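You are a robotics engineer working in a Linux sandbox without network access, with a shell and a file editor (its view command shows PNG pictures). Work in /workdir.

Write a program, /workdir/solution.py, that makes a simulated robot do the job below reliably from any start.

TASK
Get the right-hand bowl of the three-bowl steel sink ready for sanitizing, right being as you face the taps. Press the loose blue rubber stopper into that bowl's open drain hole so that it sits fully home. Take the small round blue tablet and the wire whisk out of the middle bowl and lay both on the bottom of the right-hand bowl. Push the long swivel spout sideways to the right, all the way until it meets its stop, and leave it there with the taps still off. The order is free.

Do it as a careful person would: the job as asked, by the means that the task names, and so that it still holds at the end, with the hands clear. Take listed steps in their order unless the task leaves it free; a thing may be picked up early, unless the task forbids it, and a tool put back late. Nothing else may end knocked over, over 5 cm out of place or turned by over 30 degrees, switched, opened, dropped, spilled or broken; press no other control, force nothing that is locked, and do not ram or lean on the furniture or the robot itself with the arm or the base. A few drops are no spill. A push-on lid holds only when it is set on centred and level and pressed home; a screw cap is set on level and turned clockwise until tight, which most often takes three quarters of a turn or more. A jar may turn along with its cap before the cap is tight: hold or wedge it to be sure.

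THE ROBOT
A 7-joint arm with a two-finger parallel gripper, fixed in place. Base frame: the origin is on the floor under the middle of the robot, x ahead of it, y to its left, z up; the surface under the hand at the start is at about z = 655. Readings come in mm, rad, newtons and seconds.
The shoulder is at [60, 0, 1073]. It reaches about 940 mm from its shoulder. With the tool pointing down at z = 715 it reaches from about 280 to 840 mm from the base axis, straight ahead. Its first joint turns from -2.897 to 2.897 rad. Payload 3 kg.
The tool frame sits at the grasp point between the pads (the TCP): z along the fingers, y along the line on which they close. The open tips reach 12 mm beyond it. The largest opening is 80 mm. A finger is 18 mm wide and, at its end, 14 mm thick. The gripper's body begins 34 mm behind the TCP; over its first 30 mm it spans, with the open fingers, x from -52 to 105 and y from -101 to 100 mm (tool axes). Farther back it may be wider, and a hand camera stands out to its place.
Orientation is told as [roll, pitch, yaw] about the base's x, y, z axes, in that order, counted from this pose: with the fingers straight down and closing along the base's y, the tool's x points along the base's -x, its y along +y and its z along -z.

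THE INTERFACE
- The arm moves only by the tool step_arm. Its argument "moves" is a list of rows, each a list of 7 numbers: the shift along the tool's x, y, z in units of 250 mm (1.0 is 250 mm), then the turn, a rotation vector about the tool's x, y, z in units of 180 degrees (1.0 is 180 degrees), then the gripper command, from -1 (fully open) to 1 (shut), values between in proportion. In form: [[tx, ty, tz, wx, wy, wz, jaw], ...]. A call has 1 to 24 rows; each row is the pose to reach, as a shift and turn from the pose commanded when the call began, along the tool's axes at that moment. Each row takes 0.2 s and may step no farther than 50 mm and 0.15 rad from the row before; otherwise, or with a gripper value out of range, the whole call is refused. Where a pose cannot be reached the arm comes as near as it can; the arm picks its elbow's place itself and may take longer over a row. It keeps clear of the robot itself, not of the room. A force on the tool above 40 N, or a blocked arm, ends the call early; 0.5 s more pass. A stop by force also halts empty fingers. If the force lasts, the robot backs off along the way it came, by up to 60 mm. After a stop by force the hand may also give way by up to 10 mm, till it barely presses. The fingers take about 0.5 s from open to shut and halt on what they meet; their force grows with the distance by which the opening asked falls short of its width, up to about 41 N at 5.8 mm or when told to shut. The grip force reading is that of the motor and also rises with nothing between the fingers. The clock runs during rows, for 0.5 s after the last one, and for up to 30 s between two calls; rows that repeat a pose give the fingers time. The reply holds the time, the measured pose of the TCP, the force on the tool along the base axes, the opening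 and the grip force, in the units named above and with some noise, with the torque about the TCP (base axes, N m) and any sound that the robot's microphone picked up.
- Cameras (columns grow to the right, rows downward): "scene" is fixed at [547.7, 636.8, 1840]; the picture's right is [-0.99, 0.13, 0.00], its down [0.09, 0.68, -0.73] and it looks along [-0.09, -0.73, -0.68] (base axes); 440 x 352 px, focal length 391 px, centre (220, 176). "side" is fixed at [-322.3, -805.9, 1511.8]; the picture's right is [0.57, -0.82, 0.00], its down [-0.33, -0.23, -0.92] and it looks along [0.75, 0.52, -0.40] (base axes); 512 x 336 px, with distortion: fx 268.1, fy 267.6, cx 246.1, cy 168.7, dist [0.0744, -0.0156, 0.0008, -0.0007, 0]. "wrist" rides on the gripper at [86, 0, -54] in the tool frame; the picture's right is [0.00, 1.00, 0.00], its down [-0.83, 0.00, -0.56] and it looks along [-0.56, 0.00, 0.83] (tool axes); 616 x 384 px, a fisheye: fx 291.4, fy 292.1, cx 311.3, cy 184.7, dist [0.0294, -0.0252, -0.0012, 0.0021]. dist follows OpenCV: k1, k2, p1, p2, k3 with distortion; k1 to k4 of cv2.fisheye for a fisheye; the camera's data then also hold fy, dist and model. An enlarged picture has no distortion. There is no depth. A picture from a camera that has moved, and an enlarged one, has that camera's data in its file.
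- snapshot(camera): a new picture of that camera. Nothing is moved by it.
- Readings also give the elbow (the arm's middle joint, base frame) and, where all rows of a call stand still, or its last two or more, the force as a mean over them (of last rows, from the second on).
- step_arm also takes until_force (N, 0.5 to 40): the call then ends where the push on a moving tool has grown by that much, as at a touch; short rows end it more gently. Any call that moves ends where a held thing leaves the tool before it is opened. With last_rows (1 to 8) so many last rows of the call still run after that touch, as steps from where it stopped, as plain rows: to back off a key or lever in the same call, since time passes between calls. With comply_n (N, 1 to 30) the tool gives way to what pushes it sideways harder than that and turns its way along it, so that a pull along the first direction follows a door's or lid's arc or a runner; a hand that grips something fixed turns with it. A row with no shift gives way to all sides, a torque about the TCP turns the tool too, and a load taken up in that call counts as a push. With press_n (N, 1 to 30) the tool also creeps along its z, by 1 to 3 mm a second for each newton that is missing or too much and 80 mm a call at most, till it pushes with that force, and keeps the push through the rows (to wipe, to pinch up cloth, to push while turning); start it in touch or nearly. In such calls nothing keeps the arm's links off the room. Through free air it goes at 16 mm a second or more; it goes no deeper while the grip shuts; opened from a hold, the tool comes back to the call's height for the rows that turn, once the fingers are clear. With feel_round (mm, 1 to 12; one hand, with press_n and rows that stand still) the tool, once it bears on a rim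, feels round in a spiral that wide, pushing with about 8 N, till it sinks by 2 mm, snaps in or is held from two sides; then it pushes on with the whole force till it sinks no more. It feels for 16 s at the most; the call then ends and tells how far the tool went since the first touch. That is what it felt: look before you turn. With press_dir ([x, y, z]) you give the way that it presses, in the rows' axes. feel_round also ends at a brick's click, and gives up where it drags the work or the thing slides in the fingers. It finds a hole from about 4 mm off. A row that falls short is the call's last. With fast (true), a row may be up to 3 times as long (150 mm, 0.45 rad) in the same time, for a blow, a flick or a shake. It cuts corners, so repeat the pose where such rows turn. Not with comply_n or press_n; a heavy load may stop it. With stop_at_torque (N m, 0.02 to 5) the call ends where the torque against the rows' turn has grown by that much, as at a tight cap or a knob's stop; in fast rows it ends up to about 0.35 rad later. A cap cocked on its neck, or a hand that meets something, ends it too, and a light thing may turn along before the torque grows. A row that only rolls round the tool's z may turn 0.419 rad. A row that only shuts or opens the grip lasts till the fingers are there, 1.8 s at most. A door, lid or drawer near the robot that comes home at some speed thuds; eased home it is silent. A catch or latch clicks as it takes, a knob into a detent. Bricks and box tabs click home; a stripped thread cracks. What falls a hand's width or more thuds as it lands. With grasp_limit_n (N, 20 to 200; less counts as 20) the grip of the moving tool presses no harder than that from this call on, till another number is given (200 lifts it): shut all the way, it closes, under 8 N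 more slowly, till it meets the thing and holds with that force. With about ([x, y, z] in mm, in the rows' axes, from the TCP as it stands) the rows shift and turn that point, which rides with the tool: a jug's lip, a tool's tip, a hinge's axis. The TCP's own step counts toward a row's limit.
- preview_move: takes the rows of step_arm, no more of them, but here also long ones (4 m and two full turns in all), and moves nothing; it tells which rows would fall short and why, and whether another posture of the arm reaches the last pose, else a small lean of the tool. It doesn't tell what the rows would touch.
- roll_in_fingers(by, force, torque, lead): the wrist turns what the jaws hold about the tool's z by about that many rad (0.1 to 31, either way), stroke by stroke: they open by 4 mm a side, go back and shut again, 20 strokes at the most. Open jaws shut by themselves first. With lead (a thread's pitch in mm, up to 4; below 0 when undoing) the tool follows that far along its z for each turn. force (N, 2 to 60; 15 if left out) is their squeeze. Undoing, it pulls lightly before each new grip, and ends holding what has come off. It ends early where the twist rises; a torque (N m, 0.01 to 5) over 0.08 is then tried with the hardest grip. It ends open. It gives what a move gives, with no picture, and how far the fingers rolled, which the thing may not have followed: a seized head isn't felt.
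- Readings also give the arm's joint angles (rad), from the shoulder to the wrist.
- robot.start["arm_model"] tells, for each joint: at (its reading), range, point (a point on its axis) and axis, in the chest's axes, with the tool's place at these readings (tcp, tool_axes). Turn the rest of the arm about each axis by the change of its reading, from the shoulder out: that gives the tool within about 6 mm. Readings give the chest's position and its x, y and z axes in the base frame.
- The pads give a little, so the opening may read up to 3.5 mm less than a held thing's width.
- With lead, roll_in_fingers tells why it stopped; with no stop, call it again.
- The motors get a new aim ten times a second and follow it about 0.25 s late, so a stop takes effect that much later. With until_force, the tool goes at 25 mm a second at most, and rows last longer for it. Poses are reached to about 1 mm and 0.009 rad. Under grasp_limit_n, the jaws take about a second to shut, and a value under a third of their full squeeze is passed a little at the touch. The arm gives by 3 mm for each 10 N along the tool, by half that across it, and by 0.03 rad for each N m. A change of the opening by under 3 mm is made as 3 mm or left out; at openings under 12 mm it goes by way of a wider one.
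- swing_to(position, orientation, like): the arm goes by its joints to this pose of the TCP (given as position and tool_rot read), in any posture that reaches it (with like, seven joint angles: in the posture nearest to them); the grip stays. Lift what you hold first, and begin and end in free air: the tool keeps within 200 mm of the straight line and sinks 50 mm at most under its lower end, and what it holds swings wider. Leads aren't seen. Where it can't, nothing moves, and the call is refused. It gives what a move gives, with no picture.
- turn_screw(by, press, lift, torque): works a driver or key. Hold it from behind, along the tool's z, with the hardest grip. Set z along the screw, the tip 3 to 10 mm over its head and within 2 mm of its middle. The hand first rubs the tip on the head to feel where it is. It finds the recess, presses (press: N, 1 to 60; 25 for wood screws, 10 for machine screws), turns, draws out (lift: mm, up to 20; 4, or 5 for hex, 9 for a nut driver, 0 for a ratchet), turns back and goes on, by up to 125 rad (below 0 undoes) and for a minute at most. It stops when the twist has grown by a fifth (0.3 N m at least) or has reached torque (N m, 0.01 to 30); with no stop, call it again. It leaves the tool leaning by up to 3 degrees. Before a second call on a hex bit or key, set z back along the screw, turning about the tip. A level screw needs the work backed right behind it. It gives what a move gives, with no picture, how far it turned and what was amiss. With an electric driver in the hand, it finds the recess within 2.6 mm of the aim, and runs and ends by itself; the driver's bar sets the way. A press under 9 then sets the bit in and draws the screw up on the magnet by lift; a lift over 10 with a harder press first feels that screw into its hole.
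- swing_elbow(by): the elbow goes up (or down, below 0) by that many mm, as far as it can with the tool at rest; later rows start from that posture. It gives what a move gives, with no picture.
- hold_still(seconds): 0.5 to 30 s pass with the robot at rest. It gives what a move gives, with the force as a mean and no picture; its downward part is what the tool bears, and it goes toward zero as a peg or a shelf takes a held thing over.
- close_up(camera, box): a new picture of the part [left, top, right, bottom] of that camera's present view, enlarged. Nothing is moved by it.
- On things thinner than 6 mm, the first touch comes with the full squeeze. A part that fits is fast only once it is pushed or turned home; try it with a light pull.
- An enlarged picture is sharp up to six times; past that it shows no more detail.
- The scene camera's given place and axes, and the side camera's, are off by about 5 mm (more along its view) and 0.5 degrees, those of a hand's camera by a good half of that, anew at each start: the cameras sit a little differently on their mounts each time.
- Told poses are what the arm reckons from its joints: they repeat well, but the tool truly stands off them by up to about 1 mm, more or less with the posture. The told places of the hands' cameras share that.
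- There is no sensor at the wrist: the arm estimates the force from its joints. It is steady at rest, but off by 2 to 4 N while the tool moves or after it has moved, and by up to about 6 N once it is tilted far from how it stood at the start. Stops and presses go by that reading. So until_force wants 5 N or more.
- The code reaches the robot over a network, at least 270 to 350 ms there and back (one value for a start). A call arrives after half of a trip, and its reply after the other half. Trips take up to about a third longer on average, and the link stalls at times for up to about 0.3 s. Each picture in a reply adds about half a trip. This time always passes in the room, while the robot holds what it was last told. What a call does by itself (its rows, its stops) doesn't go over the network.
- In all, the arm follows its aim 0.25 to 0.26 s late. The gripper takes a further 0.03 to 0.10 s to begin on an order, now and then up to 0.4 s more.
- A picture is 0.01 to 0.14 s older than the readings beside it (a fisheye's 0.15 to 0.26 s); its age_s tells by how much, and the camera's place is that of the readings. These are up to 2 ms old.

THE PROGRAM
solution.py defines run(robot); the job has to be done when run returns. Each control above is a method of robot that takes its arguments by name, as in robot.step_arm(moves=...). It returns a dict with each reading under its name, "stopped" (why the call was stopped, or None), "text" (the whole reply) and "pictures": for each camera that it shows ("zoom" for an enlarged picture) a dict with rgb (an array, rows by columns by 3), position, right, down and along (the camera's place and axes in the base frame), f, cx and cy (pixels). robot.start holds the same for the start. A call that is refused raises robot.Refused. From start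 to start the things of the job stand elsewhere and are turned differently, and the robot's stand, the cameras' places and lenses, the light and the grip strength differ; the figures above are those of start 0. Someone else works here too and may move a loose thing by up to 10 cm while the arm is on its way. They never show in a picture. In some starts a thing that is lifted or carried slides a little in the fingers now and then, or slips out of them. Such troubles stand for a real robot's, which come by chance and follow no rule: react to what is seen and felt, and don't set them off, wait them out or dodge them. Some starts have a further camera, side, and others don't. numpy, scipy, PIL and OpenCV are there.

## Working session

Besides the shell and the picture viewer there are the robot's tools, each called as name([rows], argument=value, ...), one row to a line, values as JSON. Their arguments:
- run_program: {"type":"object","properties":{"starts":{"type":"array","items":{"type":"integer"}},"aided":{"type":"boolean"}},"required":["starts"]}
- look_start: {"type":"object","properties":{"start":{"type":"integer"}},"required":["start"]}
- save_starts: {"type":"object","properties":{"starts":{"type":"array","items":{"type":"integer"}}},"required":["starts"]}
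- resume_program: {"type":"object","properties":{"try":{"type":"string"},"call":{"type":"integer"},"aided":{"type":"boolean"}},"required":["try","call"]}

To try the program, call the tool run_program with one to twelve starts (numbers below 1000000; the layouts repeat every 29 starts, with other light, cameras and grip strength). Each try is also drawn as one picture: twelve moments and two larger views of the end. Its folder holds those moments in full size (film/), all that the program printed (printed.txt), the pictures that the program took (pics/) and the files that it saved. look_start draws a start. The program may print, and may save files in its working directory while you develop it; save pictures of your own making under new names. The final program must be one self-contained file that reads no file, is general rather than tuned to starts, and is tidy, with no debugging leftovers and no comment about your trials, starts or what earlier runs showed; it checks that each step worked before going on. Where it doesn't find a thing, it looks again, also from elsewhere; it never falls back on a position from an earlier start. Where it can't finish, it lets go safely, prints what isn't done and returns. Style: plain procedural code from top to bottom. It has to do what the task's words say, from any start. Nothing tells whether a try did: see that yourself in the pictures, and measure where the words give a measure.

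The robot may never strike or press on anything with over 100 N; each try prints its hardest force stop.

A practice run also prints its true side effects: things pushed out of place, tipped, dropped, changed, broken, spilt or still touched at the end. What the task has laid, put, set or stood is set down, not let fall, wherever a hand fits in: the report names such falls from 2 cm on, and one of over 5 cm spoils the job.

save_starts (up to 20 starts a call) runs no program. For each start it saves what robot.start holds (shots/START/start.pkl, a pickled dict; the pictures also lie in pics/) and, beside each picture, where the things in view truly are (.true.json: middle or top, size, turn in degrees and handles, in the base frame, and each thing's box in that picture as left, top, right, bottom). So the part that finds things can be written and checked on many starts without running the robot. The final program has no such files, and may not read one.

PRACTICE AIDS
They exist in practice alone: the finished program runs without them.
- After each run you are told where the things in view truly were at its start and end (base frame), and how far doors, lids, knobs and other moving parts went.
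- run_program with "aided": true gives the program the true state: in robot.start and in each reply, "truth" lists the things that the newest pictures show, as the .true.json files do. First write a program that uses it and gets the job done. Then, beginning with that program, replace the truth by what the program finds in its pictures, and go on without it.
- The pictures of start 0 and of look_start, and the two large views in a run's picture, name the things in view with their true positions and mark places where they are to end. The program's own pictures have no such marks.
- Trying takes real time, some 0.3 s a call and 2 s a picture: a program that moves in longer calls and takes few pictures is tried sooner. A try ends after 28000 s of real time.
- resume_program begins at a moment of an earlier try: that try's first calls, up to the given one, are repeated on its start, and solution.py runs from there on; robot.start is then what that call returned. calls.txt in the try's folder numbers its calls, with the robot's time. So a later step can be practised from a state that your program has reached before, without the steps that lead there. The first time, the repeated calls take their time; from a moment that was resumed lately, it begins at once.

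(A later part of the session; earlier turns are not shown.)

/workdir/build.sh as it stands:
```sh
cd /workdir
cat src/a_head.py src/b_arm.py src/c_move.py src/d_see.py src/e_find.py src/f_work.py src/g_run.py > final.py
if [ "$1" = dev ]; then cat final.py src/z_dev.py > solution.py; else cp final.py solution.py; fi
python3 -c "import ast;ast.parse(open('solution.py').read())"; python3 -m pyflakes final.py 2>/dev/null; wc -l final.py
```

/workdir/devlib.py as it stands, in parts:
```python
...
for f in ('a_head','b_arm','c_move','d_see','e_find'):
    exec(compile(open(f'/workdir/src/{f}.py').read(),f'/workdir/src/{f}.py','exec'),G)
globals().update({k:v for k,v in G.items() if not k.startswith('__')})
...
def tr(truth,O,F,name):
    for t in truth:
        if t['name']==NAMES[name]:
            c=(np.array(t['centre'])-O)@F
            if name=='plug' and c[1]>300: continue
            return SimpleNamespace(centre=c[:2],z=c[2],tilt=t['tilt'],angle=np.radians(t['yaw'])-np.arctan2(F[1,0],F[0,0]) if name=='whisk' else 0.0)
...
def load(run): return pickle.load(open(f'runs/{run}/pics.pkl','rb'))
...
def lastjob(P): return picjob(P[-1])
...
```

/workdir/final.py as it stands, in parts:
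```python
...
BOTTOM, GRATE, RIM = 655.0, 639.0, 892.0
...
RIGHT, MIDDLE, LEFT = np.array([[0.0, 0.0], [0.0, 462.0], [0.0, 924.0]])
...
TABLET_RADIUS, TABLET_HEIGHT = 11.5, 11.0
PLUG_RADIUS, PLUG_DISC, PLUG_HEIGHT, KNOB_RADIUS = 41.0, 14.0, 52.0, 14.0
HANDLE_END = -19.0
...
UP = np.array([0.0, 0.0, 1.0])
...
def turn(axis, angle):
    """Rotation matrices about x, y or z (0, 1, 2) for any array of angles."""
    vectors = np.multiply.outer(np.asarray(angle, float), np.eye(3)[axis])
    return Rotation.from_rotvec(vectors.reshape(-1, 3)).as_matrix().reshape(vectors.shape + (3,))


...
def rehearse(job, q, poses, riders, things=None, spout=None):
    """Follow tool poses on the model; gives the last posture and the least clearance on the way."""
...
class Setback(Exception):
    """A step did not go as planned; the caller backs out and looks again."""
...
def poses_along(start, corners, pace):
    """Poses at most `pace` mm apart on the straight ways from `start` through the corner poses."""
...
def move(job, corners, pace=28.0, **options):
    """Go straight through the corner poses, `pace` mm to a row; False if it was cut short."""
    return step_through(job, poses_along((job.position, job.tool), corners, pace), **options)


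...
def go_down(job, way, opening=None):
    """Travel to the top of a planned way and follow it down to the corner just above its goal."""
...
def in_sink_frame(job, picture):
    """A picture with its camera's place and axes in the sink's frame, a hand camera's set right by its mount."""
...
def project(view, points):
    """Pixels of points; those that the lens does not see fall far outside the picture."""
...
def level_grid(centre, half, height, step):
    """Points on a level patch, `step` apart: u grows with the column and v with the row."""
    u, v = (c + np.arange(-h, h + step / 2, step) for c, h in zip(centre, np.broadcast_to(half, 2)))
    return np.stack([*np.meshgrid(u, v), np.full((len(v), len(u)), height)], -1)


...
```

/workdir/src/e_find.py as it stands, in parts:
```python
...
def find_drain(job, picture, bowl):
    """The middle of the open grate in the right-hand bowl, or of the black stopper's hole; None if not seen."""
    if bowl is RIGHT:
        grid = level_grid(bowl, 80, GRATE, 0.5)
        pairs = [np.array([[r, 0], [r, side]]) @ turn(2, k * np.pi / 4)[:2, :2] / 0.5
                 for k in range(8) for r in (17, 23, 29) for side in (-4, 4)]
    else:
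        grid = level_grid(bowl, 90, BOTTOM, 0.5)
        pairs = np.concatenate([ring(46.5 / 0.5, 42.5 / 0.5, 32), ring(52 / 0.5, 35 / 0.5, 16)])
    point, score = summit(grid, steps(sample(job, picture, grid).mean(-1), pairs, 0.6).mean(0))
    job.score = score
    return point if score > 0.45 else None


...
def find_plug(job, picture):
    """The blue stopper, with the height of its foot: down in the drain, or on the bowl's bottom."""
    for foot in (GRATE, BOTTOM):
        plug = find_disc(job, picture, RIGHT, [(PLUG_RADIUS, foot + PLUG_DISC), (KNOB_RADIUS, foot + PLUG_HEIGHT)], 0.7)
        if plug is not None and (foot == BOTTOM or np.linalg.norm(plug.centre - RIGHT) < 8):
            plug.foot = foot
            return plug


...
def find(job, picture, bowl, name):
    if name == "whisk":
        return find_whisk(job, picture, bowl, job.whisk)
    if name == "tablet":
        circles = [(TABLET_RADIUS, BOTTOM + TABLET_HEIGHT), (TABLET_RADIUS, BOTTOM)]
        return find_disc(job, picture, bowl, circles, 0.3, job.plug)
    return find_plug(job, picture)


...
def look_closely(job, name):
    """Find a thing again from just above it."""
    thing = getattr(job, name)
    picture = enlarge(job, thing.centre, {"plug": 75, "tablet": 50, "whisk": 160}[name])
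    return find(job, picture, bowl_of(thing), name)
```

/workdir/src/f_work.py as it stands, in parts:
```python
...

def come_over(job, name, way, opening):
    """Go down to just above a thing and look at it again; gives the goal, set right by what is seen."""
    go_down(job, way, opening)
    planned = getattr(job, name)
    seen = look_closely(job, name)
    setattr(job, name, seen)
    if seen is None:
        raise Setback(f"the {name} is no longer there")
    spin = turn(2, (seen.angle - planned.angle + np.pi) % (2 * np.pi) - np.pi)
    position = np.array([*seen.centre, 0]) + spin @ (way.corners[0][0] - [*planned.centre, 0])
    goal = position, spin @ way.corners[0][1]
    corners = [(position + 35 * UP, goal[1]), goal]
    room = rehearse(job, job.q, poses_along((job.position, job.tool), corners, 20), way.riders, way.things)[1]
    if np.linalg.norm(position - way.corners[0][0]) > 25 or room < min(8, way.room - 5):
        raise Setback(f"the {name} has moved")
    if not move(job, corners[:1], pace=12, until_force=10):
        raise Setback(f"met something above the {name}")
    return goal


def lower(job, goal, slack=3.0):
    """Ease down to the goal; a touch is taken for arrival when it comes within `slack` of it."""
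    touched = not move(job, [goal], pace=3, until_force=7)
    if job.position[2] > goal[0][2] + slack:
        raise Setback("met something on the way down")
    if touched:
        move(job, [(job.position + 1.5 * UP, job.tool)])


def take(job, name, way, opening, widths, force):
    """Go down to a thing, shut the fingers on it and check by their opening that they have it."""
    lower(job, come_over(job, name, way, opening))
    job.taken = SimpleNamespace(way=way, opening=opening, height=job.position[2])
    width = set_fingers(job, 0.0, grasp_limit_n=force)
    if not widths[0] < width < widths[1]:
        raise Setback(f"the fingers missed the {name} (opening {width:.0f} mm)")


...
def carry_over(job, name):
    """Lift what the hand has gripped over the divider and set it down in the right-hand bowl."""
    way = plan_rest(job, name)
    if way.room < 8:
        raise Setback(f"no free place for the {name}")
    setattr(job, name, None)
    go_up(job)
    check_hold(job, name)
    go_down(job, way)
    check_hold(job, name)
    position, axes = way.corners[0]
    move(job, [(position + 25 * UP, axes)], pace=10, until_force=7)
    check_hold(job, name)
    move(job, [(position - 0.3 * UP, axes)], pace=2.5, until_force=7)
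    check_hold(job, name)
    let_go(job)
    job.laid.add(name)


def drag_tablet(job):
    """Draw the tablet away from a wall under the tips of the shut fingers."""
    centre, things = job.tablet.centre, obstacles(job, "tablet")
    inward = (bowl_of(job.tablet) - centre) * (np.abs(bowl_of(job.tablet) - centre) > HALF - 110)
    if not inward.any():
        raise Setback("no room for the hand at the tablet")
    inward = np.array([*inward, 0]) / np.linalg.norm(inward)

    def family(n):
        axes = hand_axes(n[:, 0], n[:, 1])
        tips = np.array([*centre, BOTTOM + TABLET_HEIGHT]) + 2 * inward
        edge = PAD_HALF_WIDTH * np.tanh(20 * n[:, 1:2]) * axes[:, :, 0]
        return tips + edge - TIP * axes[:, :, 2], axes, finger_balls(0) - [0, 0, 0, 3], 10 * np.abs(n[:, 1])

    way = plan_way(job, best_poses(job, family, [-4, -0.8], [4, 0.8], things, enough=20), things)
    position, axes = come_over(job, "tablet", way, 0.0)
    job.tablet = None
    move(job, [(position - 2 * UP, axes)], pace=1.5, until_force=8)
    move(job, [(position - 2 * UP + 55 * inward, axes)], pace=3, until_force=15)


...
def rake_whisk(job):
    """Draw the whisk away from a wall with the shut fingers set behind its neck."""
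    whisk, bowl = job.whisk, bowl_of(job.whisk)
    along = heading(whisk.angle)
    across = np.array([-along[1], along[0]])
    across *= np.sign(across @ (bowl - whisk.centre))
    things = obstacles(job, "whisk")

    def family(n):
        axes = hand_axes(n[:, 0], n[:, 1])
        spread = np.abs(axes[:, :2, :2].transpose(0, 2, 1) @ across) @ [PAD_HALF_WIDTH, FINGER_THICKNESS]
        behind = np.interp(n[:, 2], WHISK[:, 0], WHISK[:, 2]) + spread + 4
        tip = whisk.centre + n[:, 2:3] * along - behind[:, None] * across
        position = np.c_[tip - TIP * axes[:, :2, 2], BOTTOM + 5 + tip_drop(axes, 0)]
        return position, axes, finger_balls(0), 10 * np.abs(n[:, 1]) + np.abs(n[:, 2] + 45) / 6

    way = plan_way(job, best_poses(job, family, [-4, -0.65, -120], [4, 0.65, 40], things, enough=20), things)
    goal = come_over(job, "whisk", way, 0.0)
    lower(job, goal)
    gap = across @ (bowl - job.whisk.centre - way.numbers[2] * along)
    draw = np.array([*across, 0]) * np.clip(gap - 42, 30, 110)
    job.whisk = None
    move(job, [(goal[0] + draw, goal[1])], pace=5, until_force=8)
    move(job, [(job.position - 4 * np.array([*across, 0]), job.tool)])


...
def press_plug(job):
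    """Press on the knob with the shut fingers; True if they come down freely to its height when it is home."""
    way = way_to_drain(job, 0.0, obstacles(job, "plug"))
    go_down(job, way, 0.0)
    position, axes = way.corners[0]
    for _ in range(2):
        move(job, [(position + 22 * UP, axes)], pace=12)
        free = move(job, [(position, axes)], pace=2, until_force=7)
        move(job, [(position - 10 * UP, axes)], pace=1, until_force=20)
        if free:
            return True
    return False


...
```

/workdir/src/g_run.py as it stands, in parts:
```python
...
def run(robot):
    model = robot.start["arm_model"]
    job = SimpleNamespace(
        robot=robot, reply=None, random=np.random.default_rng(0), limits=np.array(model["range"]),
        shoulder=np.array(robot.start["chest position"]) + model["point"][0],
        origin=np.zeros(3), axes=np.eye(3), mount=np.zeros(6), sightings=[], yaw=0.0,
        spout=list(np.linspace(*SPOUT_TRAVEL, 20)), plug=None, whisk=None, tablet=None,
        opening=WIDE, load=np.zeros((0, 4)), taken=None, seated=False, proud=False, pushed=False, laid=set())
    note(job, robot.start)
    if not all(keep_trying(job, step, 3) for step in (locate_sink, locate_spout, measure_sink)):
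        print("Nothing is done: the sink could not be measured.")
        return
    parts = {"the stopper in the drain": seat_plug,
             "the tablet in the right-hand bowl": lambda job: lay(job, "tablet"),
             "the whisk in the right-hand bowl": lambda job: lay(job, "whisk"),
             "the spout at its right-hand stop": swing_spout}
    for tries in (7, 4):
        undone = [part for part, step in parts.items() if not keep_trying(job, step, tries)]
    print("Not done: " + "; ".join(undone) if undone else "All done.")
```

```bash
cd /workdir; cut -c1-260 runs/012_start11/printed.txt | head -70; for s in 7 21 22; do echo == $s; head -24 runs/012_start$s/printed.txt | cut -c1-220; done
```

```text
  locate_sink [] -> True t 0.0 [-170.2  458.  1434.6] 80.1
    fit True 0.75 [4.7 2.5] 0.48 [-0. -0. -0.  0. -0. -0.]
    spout 46.2 [0.54 0.25] [46.9]
  locate_spout [] -> True t 7.1 [ -32.4  440.1 1400.3] 80.1
      swing [-0.15 -0.06 -0.1   1.68  0.37  1.41  0.96] [0.093, -0.061, -0.339, 1.688, 0.354, 1.407, 0.967]
    fit True 0.96 [ 3.7 -0.6] 0.41 [-1.1 -0.2  0.2  0.3 -2.1 -0.6]
    fit True 0.86 [ 3.2 -1.5] 0.34 [-1.4  0.2 -1.8 -0.  -2.7 -0.8]
    way [1.54 0.  ] room 50.1 90.3
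    fit True 0.96 [ 1.7 -1.3] 0.16 [-2.3  0.7 -1.8  0.1 -2.2  1.1]
    way [-1.56 -0.  ] room 50.6 90.6
    fit True 0.95 [ 1.6 -0.5] 0.17 [-2.1  2.  -1.6  2.  -3.   1.5]
  measure_sink [] -> True t 43.3 [  1.1  -0.6 773.7] 80.1
    find plug 0.89 seen (array([163., -37.]), 0) true (array([164., -38.]), 681, 0) ('err', array([-1.1,  0.7]), 0.0)
    way [-0.45 -0.4 ] room 30.8 41.0
    find plug 0.73 seen (array([162., -37.]), 0) true (array([164., -38.]), 681, 0) ('err', array([-1.9,  1.5]), 0.0)
  take ['plug'] ->  t 69.0 [161.2 -36.2 704.2] 21.8
      ! step_arm 80.1 stopped in row 14: the force on the tool changed by as much as was asked; the commanded po [606.6, -413.1, 692.3] [-2.8, 1.2, 1.3] 20.7 []
  place_plug [] ->  t 81.8 [ -0.7  -0.5 691.4] 55.7
    find plug 0.89 seen (array([ 4., -2.]), 0) true (array([ 2., -1.]), 665, 0) ('err', array([ 1.5, -0.4]), 0.0)
    way [1.17 0.  ] room 50.0 90.3
      ! step_arm 106.8 stopped in row 8: the force on the tool passed its limit at 40 N (the readings are from af [607.9, -412.7, 700.2] [0.8, 0.6, 1.7] 0.0 []
  press_plug [] -> True t 106.8 [  0.3  -0.2 700.2] 0.0
    find whisk [0.25 0.95 0.6 ] seen (array([192., 431.]), 254) true (array([193., 432.]), 682, 0) ('err', array([-0.7, -0.6]), 2.3)
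    find tablet 0.97 seen (array([ 92., 345.]), 0) true (array([ 91., 344.]), 660, 0) ('err', array([1. , 0.6]), 0.0)
    way [-3.88  0.27] room 26.8 34.8
    find tablet 0.94 seen (array([ 94., 343.]), 0) true (array([ 91., 344.]), 660, 0) ('err', array([ 2.5, -1.3]), 0.0)
  take ['tablet'] ->  t 136.1 [ 93.  344.2 670.9] 21.6
    way [-92.88 -60.8    2.4 ] room 30.3 51.7
      ! step_arm 158.0 stopped in row 11: the force on the tool changed by as much as was asked; the commanded po [515.2, -473.6, 677.4] [-1.2, 0.2, -0.1] 21.3 []
  carry_over ['tablet'] ->  t 159.7 [-92.6 -60.8 677.4] 44.2
    find plug 0.9 seen (array([ 3., -1.]), 0) true (array([ 2., -1.]), 665, 0) ('err', array([0.5, 0.2]), 0.0)
    find tablet 0.98 seen (array([-92., -61.]), 0) true (array([-93., -61.]), 660, 0) ('err', array([1.2, 0.4]), 0.0)
    find whisk [0.28 0.95 0.58] seen (array([192., 432.]), 254) true (array([193., 432.]), 682, 0) ('err', array([-1. ,  0.1]), 1.8)
    way [ -0.51   0.01   0.2  -47.74] room -49.5 -20.6
    way [-0.03 -0.56 -2.38] room 14.5 38.2
    find whisk [0.2  0.44 0.27] seen None true (array([193., 432.]), 682, 0) 
  rake_whisk FAILED Setback('the whisk is no longer there') [209.4 426.1 744.4] t 187.6
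Setback: the whisk is no longer there
  back_out [] ->  t 194.9 [  34.7  423.7 1036.6] 0.0
    find whisk [0.27 0.97 0.57] seen (array([190., 433.]), 255) true (array([193., 432.]), 682, 0) ('err', array([-2.7,  0.7]), 3.1)
    way [ -0.93   0.     0.2  -53.93] room -48.8 -17.7
    way [-0.09 -0.54 -1.58] room 16.0 39.1
    find whisk [0.17 0.46 0.25] seen None true (array([193., 432.]), 682, 0) 
  rake_whisk FAILED Setback('the whisk is no longer there') [208.3 427.6 745.4] t 209.5
Setback: the whisk is no longer there
  back_out [] ->  t 216.9 [  20.7  424.5 1013.6] 0.0
    find whisk [0.26 0.98 0.57] seen (array([190., 433.]), 255) true (array([193., 432.]), 682, 0) ('err', array([-2.7,  1.1]), 3.1)
    way [  0.7    0.    -0.19 -51.62] room -48.7 -17.6
    way [-0.02 -0.54 -3.83] room 15.5 35.9
    find whisk [0.16 0.46 0.23] seen None true (array([193., 432.]), 682, 0) 
  rake_whisk FAILED Setback('the whisk is no longer there') [210.2 430.2 745.2] t 230.6
Setback: the whisk is no longer there
  back_out [] ->  t 238.1 [   5.1  425.2 1020.7] 0.0
    find whisk [0.28 0.95 0.59] seen (array([192., 434.]), 254) true (array([193., 432.]), 682, 0) ('err', array([-0.4,  2.4]), 1.8)
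    way [ -0.42   0.     0.19 -53.41] room -52.8 -21.7
    way [ 0.02 -0.56 -5.99] room 13.7 36.2
    find whisk [0.19 0.44 0.25] seen None true (array([193., 432.]), 682, 0) 
  rake_whisk FAILED Setback('the whisk is no longer there') [212.5 432.9 745.8] t 252.2
Setback: the whisk is no longer there
  back_out [] ->  t 259.4 [  12.8  423.7 1000. ] 0.0
    find whisk [0.27 0.95 0.58] seen (array([192., 434.]), 254) true (array([193., 432.]), 682, 0) ('err', array([-1. ,  1.7]), 1.8)
    way [  0.3   -0.    -0.19 -49.45] room -50.7 -19.0
    way [ -0.01  -0.59 -26.36] room 11.0 38.4
    find whisk [0.22 0.41 0.32] seen (array([193., 432.]), 254) true (array([193., 432.]), 682, 0) ('err', array([ 0.3, -0.3]), 1.8)
      ! step_arm 286.2 stopped in row 22: the force on the tool changed by as much as was asked; the commanded po [731.8, 64.4, 676.5] [1.3, -1.0, 1.4] 0.0 []
  rake_whisk [] ->  t 287.3 [128.9 475.9 674.5] 0.0
    find whisk [0.26 1.   0.53] seen (array([ 92., 458.]), 252) true (array([ 94., 460.]), 682, 0) ('err', array([-1.4, -2.2]), 0.7)
    way [  0.88   0.    -0.   -55.25] room 35.7 37.5
      swing [ 0.1   0.03 -0.11  2.12  0.23  1.01  0.03] [0.346, 0.037, -0.361, 2.117, 0.237, 1.009, 0.019]
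    find whisk [0.36 0.64 0.64] seen (array([ 94., 461.]), 251) true (array([ 94., 460.]), 682, 0) ('err', array([0.6, 1.1]), -0.2)
== 7
  locate_sink [] -> True t 0.0 [-313.6  229.7 1479.7] 80.1
    fit True 0.78 [-2.9  0.2] -0.15 [ 0. -0. -0.  0.  0.  0.]
    spout 45.8 [0.63 0.32] [46.9]
  locate_spout [] -> True t 9.8 [ -35.1  455.7 1405.1] 80.1
    fit True 0.93 [ 1.5 -1.4] 0.34 [-0.6  0.1  0.2 -0.3 -1.1 -0.2]
    fit True 0.88 [ 1.6 -1.3] 0.36 [-0.5  0.1  0.2 -0.2 -1.1 -0.3]
    way [-0.78  0.  ] room 41.7 88.4
    fit True 0.97 [ 0.9 -1.4] 0.26 [-0.1  0.5  0.2  0.  -1.7  0.4]
    way [ 2.33 -0.  ] room 41.8 87.9
    fit True 0.91 [-0.3 -1.4] 0.07 [-1.2 -0.5  0.  -1.8 -0.8  2.3]
  measure_sink [] -> True t 41.2 [  0.9  -0.7 772.9] 80.1
    find plug 0.88 seen (array([147.,  70.]), 0) true (array([147.,  71.]), 681, 0) ('err', array([ 0. , -1.7]), 0.0)
    way [ 0.73 -0.3 ] room 30.7 34.9
    find plug 0.77 seen (array([145.,  69.]), 0) true (array([147.,  71.]), 681, 0) ('err', array([-1.3, -2.7]), 0.0)
  take ['plug'] ->  t 67.3 [144.6  67.5 704.3] 20.7
  place_plug [] ->  t 80.5 [  0.1  -3.4 688.2] 56.1
    find plug 0.88 seen (array([ 3., -2.]), 0) true (array([2., 1.]), 665, 0) ('err', array([ 0.5, -2.2]), 0.0)
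    way [ 2.48 -0.  ] room 41.9 59.0
  press_plug [] -> True t 106.3 [  0.3  -0.5 697.4] 0.0
    find whisk [0.24 1.   0.56] seen (array([144., 466.]), 74) true (array([142., 466.]), 682, 0) ('err', array([ 1.4, -0.5]), -0.6)
    find tablet 0.99 seen (array([-50., 277.]), 0) true (array([-50., 278.]), 660, 0) ('err', array([-0.3, -0.7]), 0.0)
    way [-1.59 -0.52] room 14.6 29.2
    find tablet 0.6 seen (array([  3., 271.]), 0) true (array([ 12., 298.]), 661, 0) ('err', array([ -8.7, -27.4]), 0.0)
  take FAILED Setback('the tablet has moved') [-49.3 279.  740.3] t 133.8
== 21
  locate_sink [] -> True t 0.0 [-141.3  346.5 1411.4] 80.0
    fit True 0.77 [-8.  -0.9] -0.55 [ 0.  -0.  -0.   0.   0.1  0. ]
    spout 44.8 [0.63 0.25] [46.9]
  locate_spout [] -> True t 6.7 [ -41.   443.6 1400.5] 80.0
      swing [ 0.26 -0.01  0.22  1.63  0.35  1.42  0.92] [0.48, -0.014, 0.005, 1.627, 0.346, 1.415, 0.923]
    fit True 0.95 [-2.  1.] 0.1 [ 0.7  0.3 -0.1 -0.5  1.3  0.4]
    fit True 0.87 [-1.8  0.3] 0.22 [ 0.4  0.4 -2.  -0.3  0.9  0.2]
    way [ 1.97 -0.  ] room 43.8 83.4
    fit True 0.97 [-1.7  0.2] 0.23 [ 0.5  0.4 -2.  -0.2  0.9  0.1]
    way [-1.15 -0.  ] room 44.2 83.3
    fit True 0.98 [-2.6  0.3] 0.11 [ 1.5  0.9 -2.  -0.1 -0.7  1. ]
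  measure_sink [] -> True t 42.7 [  0.5   0.  772.7] 80.0
    find plug 0.86 seen (array([-95., -52.]), 0) true (array([-93., -53.]), 681, 0) ('err', array([-1.7,  0.7]), 0.0)
    way [1.62 0.  ] room 34.9 47.4
    find plug 0.75 seen (array([-95., -55.]), 0) true (array([-93., -53.]), 681, 0) ('err', array([-2.1, -1.7]), 0.0)
  take ['plug'] ->  t 74.7 [-94.8 -54.6 704. ] 18.9
      ! step_arm 85.2 stopped in row 15: the force on the tool changed by as much as was asked; the commanded po [790.5, 65.6, 688.0] [-0.4, -0.3, 0.5] 18.9 []
  place_plug [] ->  t 86.8 [ -0.3   0.1 687. ] 55.8
    find plug 0.88 seen (array([-1.,  2.]), 0) true (array([1., 1.]), 665, 0) ('err', array([-2.5,  0.5]), 0.0)
    way [3.99 0.  ] room 43.7 83.8
  press_plug [] -> True t 115.7 [  0.7  -0.3 695.7] 0.0
    find whisk [0.23 1.   0.52] seen (array([143., 401.]), 78) true (array([145., 401.]), 682, 0) ('err', array([-1.8,  0.3]), 0.8)
    find tablet 0.98 seen (array([ 13., 270.]), 0) true (array([ 15., 269.]), 660, 0) ('err', array([-2.5,  1.1]), 0.0)
    way [-1.58 -0.55] room 9.8 23.4
== 22
  locate_sink [] -> True t 0.0 [-225.   381.5 1460.6] 80.1
    fit True 0.77 [-1.2  6.7] -0.07 [-0. -0. -0.  0. -0. -0.]
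    spout 46.2 [0.6  0.26] [46.9]
  locate_spout [] -> True t 6.7 [ -35.9  450.9 1404.2] 80.1
    fit True 0.88 [-1.5  0.2] -0.08 [-2.2 -0.3  0.5  0.5 -4.4 -1.1]
    fit True 0.88 [-0.9  0.8] 0.05 [-2.  -0.7  1.8  1.  -4.  -0.9]
    way [ 1.56 -0.  ] room 48.6 89.4
    fit True 0.91 [0.1 0.7] 0.17 [-1.5 -1.4  1.8  0.6 -4.3 -2.1]
    way [-1.47  0.  ] room 48.7 89.4
    fit True 0.93 [-0.3  1. ] 0.12 [-1.  -1.   1.8  1.  -5.3 -1.5]
  measure_sink [] -> True t 42.5 [ -0.2   0.1 773.8] 80.1
    find plug 0.9 seen (array([ 61., -96.]), 0) true (array([ 62., -97.]), 681, 0) ('err', array([-1.3,  1.2]), 0.0)
    way [-0.72 -0.04] room 30.3 39.6
    find plug 0.8 seen (array([ 60., -94.]), 0) true (array([ 62., -97.]), 681, 0) ('err', array([-2.4,  2.7]), 0.0)
  take ['plug'] ->  t 67.5 [ 59.2 -93.8 704.3] 19.7
  place_plug [] ->  t 79.9 [  0.3  -0.4 687.9] 55.8
    find plug 0.91 seen (array([ 3., -2.]), 0) true (array([ 3., -3.]), 665, 0) ('err', array([-0.4,  0.7]), 0.0)
    way [0.11 0.  ] room 48.7 89.3
  press_plug [] -> True t 106.1 [  0.2  -0.6 697.4] 0.0
    find whisk [0.27 1.   0.65] seen (array([ -5., 607.]), 342) true (array([ -4., 607.]), 682, 0) ('err', array([-0.3,  0.3]), 0.9)
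    find tablet 0.98 seen (array([-189.,  427.]), 0) true (array([-188.,  426.]), 660, 0) ('err', array([-1.1,  0.4]), 0.0)
    way [-3.45 -0.44] room 22.7 34.6
    find tablet 0.88 seen (array([-186.,  427.]), 0) true (array([-188.,  426.]), 660, 0) ('err', array([1.9, 0.6]), 0.0)
  take ['tablet'] ->  t 138.3 [-183.   426.8  671.3] 21.8
```

View /workdir/runs/012_start11/film.png

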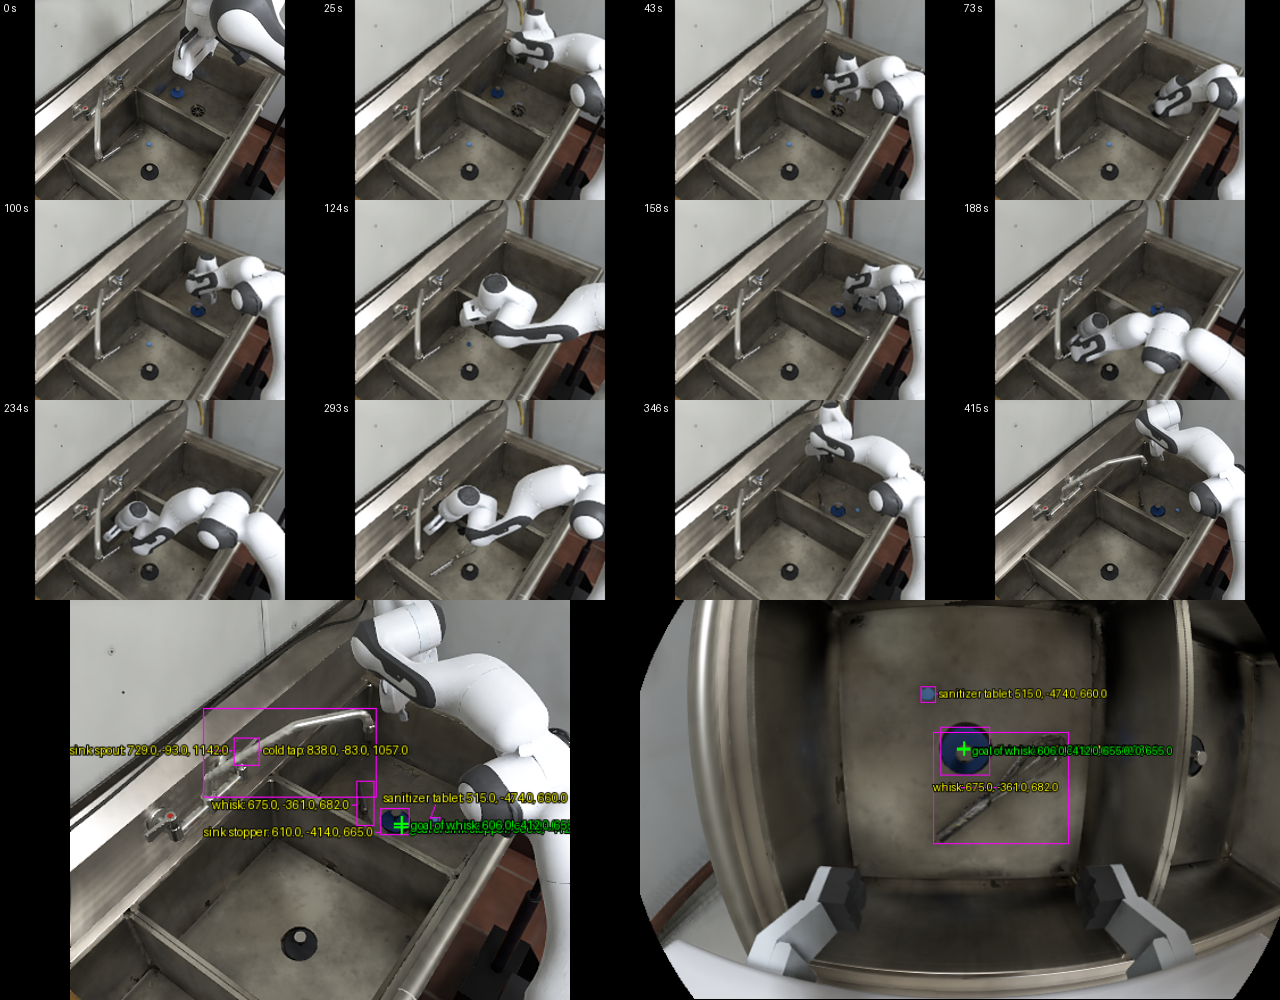

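```bash
cd /workdir && cat > t_bias.py <<'EOF'
from devlib import *
import sys
np.set_printoptions(suppress=True,legacy='1.25',linewidth=200)
obs=[]
runs=sys.argv[1:]
for r,run in enumerate(runs):
    P=load(run); job=lastjob(P); O,F=P[-1]['O'],P[-1]['F']
    job.origin,job.axes=O,F
    for i,p in enumerate(P):
        a=p['args']
        if len(a)!=2: continue
        b=RIGHT if a[0][1]<231 else MIDDLE
        pic=p['picture']; v=in_sink_frame(job,pic)
        def add(kind,pt,true):
            d=np.linalg.norm(pt-v['place']); obs.append((r,kind,pic,np.array([*true,pt[2]]),project(v,pt),d/v['f'],d,O,F))
        if np.ndim(a[1]) or a[1]==90:
            pt=find_drain(job,pic,b)
            if pt is not None and job.score>.7: add(0 if b is RIGHT else 1,pt,b)
        for k,n in ((2,'plug'),(3,'tablet')):
            if np.ndim(a[1])==0 and a[1]!={'plug':75,'tablet':50}[n]: continue
            if n=='plug' and b is MIDDLE: continue
            job.plug=tr(p['truth'],O,F,'plug')
            d=find(job,pic,b,n); t=tr(p['truth'],O,F,n)
            if d is None or t is None or np.linalg.norm(d.centre-t.centre)>8: continue
            add(k,np.array([*d.centre,(d.foot+25) if n=='plug' else 663]),t.centre)
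def res(x,show=False):
    dz=x[:4]; out=[]
    for r,k,pic,true,px,sc,d,O,F in obs:
        m=x[4+8*r:4+8*r+8]
        job=SimpleNamespace(origin=O+[*m[6:],0],axes=F,mount=m[:6])
        e=(project(in_sink_frame(job,pic),true+dz[k]*UP)-px)*sc
        if show and d<300: print(runs[r],k,round(d),e.round(1))
        out.append(e/np.hypot(.5,d/600))
    return np.r_[np.ravel(out),(x[4:].reshape(-1,8)/[3,3,3,5,5,5,1,1]).ravel(),dz/10]
s=least_squares(res,np.zeros(4+8*len(runs)))
res(s.x,True)
print('dz grate,black,plug,tablet',s.x[:4].round(1),np.sqrt(np.diag(np.linalg.inv(s.jac.T@s.jac)))[:4].round(1)); print(s.x[4:].reshape(-1,8).round(1)); print(len(obs),np.sqrt((s.fun[:2*len(obs)]**2).mean()))
EOF
python3 t_bias.py 010_start3 010_start21 012_start7 012_start11 012_start21 012_start22
```

```text
010_start3 2 163 [0.1 0.1]
010_start3 2 185 [-0.5 -0.2]
010_start3 3 153 [0.5 0.3]
010_start21 2 173 [ 0.2 -0. ]
010_start21 3 132 [-0.5 -0.2]
010_start21 3 128 [0.2 0.1]
012_start7 0 205 [0.6 0.2]
012_start7 0 206 [-0.6 -0. ]
012_start7 2 154 [ 0.3 -0.3]
012_start7 3 141 [-0.4 -0. ]
012_start11 0 209 [ 0.4 -0.2]
012_start11 0 208 [-0.5 -0.2]
012_start11 2 149 [-0.2 -0. ]
012_start11 3 165 [0.1 0.4]
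012_start21 0 207 [-0.2  0.1]
012_start21 0 208 [0.5 0.2]
012_start21 2 171 [0.4 0.3]
012_start21 3 132 [-0.5 -0.3]
012_start22 0 204 [ 0.2 -0.1]
012_start22 0 205 [-0.3 -0.1]
012_start22 2 168 [-0.   0.3]
012_start22 3 132 [ 0.1 -0.1]
dz grate,black,plug,tablet [ 0.3 -4.2 -3.2 -1.9] [0.7 1.  0.6 0.5]
[[-0.7  0.2  2.8  2.2 -4.8 -2.  -0.7  1. ]
 [ 1.3  0.3 -2.1 -1.3  0.1  2.8 -1.8 -1.4]
 [-1.5 -0.9  1.  -2.6  0.4  1.9 -0.8 -0.9]
 [-2.4  2.5 -1.6  2.4 -1.7  2.1  1.1 -0.2]
 [ 1.2  0.8 -1.3  0.4  0.2  2.1 -2.  -1.4]
 [-0.9 -1.   3.8  1.4 -5.2 -0.1 -0.6  1.1]]
139 0.5175414636896454
```

```bash
cd /workdir && python3 - <<'EOF'
def sub(f,a,b,n=1):
    s=open(f'src/{f}.py').read(); assert s.count(a)>=1,(f,a); open(f'src/{f}.py','w').write(s.replace(a,b) if n==0 else s.replace(a,b,n))
sub('a_head','PLUG_RADIUS, PLUG_DISC, PLUG_HEIGHT, KNOB_RADIUS = 41.0, 14.0, 52.0, 14.0','PLUG_RADIUS, PLUG_DISC, PLUG_HEIGHT, KNOB_RADIUS, KNOB_EDGE = 41.0, 11.0, 52.0, 14.0, 49.0')
sub('e_find','(KNOB_RADIUS, foot + PLUG_HEIGHT)','(KNOB_RADIUS, foot + KNOB_EDGE)')
sub('e_find','grid = level_grid(bowl, 90, BOTTOM, 0.5)','grid = level_grid(bowl, 90, GRATE + PLUG_DISC, 0.5)')
sub('e_find','circles = [(TABLET_RADIUS, BOTTOM + TABLET_HEIGHT), (TABLET_RADIUS, BOTTOM)]','circles = [(TABLET_RADIUS, BOTTOM + TABLET_HEIGHT - 2), (TABLET_RADIUS, BOTTOM)]')
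EOF
python3 t_bias.py 010_start3 010_start21 012_start7 012_start11 012_start21 012_start22 | tail -8; python3 t_all.py plug,tablet 010_start3 010_start21 012_start7 012_start11 012_start21 012_start22 | grep -v absent | grep close; sed -n 24,40p runs/012_start7/printed.txt | cut -c1-200
```

```text
dz grate,black,plug,tablet [ 0.2  0.5 -0.2 -0.1] [0.7 1.  0.6 0.5]
[[-0.7  0.2  3.2  2.2 -4.8 -1.9 -0.6  1.1]
 [ 1.1  0.4 -1.9 -0.9  0.4  2.9 -1.8 -1.4]
 [-1.4 -0.9  1.2 -2.6  0.3  1.8 -0.7 -0.9]
 [-2.3  2.4 -1.5  2.2 -1.9  2.1  1.1 -0.2]
 [ 1.1  0.7 -1.   0.2  0.2  2.3 -2.  -1.3]
 [-0.9 -1.1  4.   1.3 -5.2 -0.1 -0.5  1.2]]
139 0.527820397869599
010_start3 5 close plug 0.78 [-0.4  2.8] 655.0
010_start3 8 close plug 0.78 [-0.6  1.6] 639.0
010_start3 24 close tablet 0.92 [0.3 0. ] 
010_start21 5 close plug 0.75 [-2. -0.] 655.0
010_start21 15 close tablet 0.84 [-1.9  0.8] 
010_start21 17 close tablet 0.85 [-2.5  1.1] 
012_start7 7 close plug 0.76 [ 0.4 -1.2] 655.0
012_start7 10 close tablet 0.45 MISSED
012_start7 12 close tablet 0.9 [ 0.7 -1.5] 
012_start11 7 close plug 0.76 [0.6 0. ] 655.0
012_start11 10 close tablet 0.94 [ 1.8 -0.7] 
012_start21 7 close plug 0.76 [-2.2  0.6] 655.0
012_start21 10 close tablet 0.83 [-1.7  0.4] 
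012_start22 7 close plug 0.8 [-1.   1.5] 655.0
012_start22 10 close tablet 0.87 [-0.3  1.4] 
  take FAILED Setback('the tablet has moved') [-49.3 279.  740.3] t 133.8
Setback: the tablet has moved
  back_out [] ->  t 140.4 [ -68.3  411.9 1037.8] 44.1
    find whisk [0.24 1.   0.59] seen (array([142., 465.]), 75) true (array([142., 466.]), 682, 0) ('err', array([-0.2, -1.2]), 0.3)
    find tablet 0.98 seen (array([ 37., 306.]), 0) true (array([ 37., 307.]), 660, 0) ('err', array([ 0.1, -0.7]), 0.0)
    way [-1.59 -0.32] room 29.9 36.8
    find tablet 0.9 seen (array([ 38., 307.]), 0) true (array([ 37., 307.]), 660, 0) ('err', array([0.6, 0.4]), 0.0)
  take ['tablet'] ->  t 162.6 [ 38.5 308.9 670.7] 21.9
    way [-85.56 -67.97   2.63] room 35.4 37.5
  carry_over ['tablet'] ->  t 187.2 [-85.6 -67.5 670. ] 43.5
    find plug 0.88 seen (array([ 3., -2.]), 0) true (array([ 3., -0.]), 665, 0) ('err', array([ 0.1, -2. ]), 0.0)
    find tablet 0.98 seen (array([-84., -66.]), 0) true (array([-84., -66.]), 660, 0) ('err', array([-0. , -0.6]), 0.0)
      swing [-0.25 -0.   -0.74  1.99 -0.05  1.5  -0.21] [-0.881, 0.0, -0.11, 1.993, -0.045, 1.496, -0.216]
    find whisk [0.23 1.   0.57] seen (array([145., 466.]), 74) true (array([142., 466.]), 682, 0) ('err', array([ 2.4, -0.5]), -0.9)
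    way [ -0.52  -0.    -0.17 -55.72] room 24.4 40.5
    find whisk [0.36 0.9  0.61] seen (array([145., 466.]), 75) true (array([142., 466.]), 682, 0) ('err', array([ 2.4, -0.8]), 0.1)
  take ['whisk'] ->  t 222.4 [129.4 412.3 674.5] 19.2
```

```bash
cd /workdir && python3 - <<'EOF'
def sub(f,a,b,n=1):
    s=open(f'src/{f}.py').read(); assert s.count(a)>=1,(f,a); open(f'src/{f}.py','w').write(s.replace(a,b) if n==0 else s.replace(a,b,n))
s=open('src/f_work.py').read()
a=s.index('def come_over'); b=s.index('def take(')
s=s[:a]+'''def come_over(job, name, way, opening):
    """Go down to just above a thing and look at it again; gives the goal, set right by what is seen.

    Where a close look has just failed and the thing still shows at the same place from above, that place counts.
    """
    go_down(job, way, opening)
    planned = getattr(job, name)
    confirmed = job.doubted is not None and np.linalg.norm(job.doubted - planned.centre) < 8
    seen = planned if confirmed else look_closely(job, name)
    job.doubted = planned.centre
    if seen is None:
        raise Setback(f"the {name} does not show from close by")
    spin = turn(2, (seen.angle - planned.angle + np.pi) % (2 * np.pi) - np.pi)
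    position = np.array([*seen.centre, 0]) + spin @ (way.corners[0][0] - [*planned.centre, 0])
    goal = position, spin @ way.corners[0][1]
    poses = poses_along((job.position, job.tool), [(position + 35 * UP, goal[1]), goal], 20)
    room = rehearse(job, job.q, poses, way.riders, way.things)[1]
    if np.linalg.norm(position - way.corners[0][0]) > 25 or room < min(8, way.room - 5):
        raise Setback(f"the {name} has moved")
    setattr(job, name, seen)
    job.doubted = None
    return goal


def lower(job, position, axes):
    """Ease down to a pose; a touch is taken for arrival when it comes within 3 mm of it."""
    touched = not (move(job, [(position + 35 * UP, axes)], pace=12, until_force=10)
                   and move(job, [(position, axes)], pace=3, until_force=7))
    if job.position[2] > position[2] + 3:
        raise Setback("met something on the way down")
    if touched:
        move(job, [(job.position + 1.5 * UP, job.tool)])


'''+s[b:]
open('src/f_work.py','w').write(s)
sub('f_work','lower(job, come_over(job, name, way, opening))','lower(job, *come_over(job, name, way, opening))')
sub('f_work','''    goal = come_over(job, "whisk", way, 0.0)
    lower(job, goal)
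    gap = across @ (bowl - job.whisk.centre - way.numbers[2] * along)
    draw = np.array([*across, 0]) * np.clip(gap - 42, 30, 110)
    job.whisk = None
    move(job, [(goal[0] + draw, goal[1])], pace=5, until_force=8)
''','''    position, axes = way.corners[0]
    go_down(job, way, 0.0)
    lower(job, position, axes)
    job.whisk = None
    draw = np.clip(across @ (bowl - whisk.centre) - 42, 30, 100)
    move(job, [(position + draw * np.array([*across, 0]), axes)], pace=5, until_force=8)
''')
sub('f_work','''    position, axes = come_over(job, "tablet", way, 0.0)
    job.tablet = None
''','''    position, axes = way.corners[0]
    go_down(job, way, 0.0)
    lower(job, position + 2 * UP, axes)
    job.tablet = None
''')
sub('f_work','move(job, [(position - 10 * UP, axes)], pace=1, until_force=20)','move(job, [(position - 5 * UP, axes)], pace=1, until_force=30)')
sub('g_run','tablet=None,\n','tablet=None, doubted=None,\n')
EOF
sh build.sh dev
```

```text
1218 final.py
```

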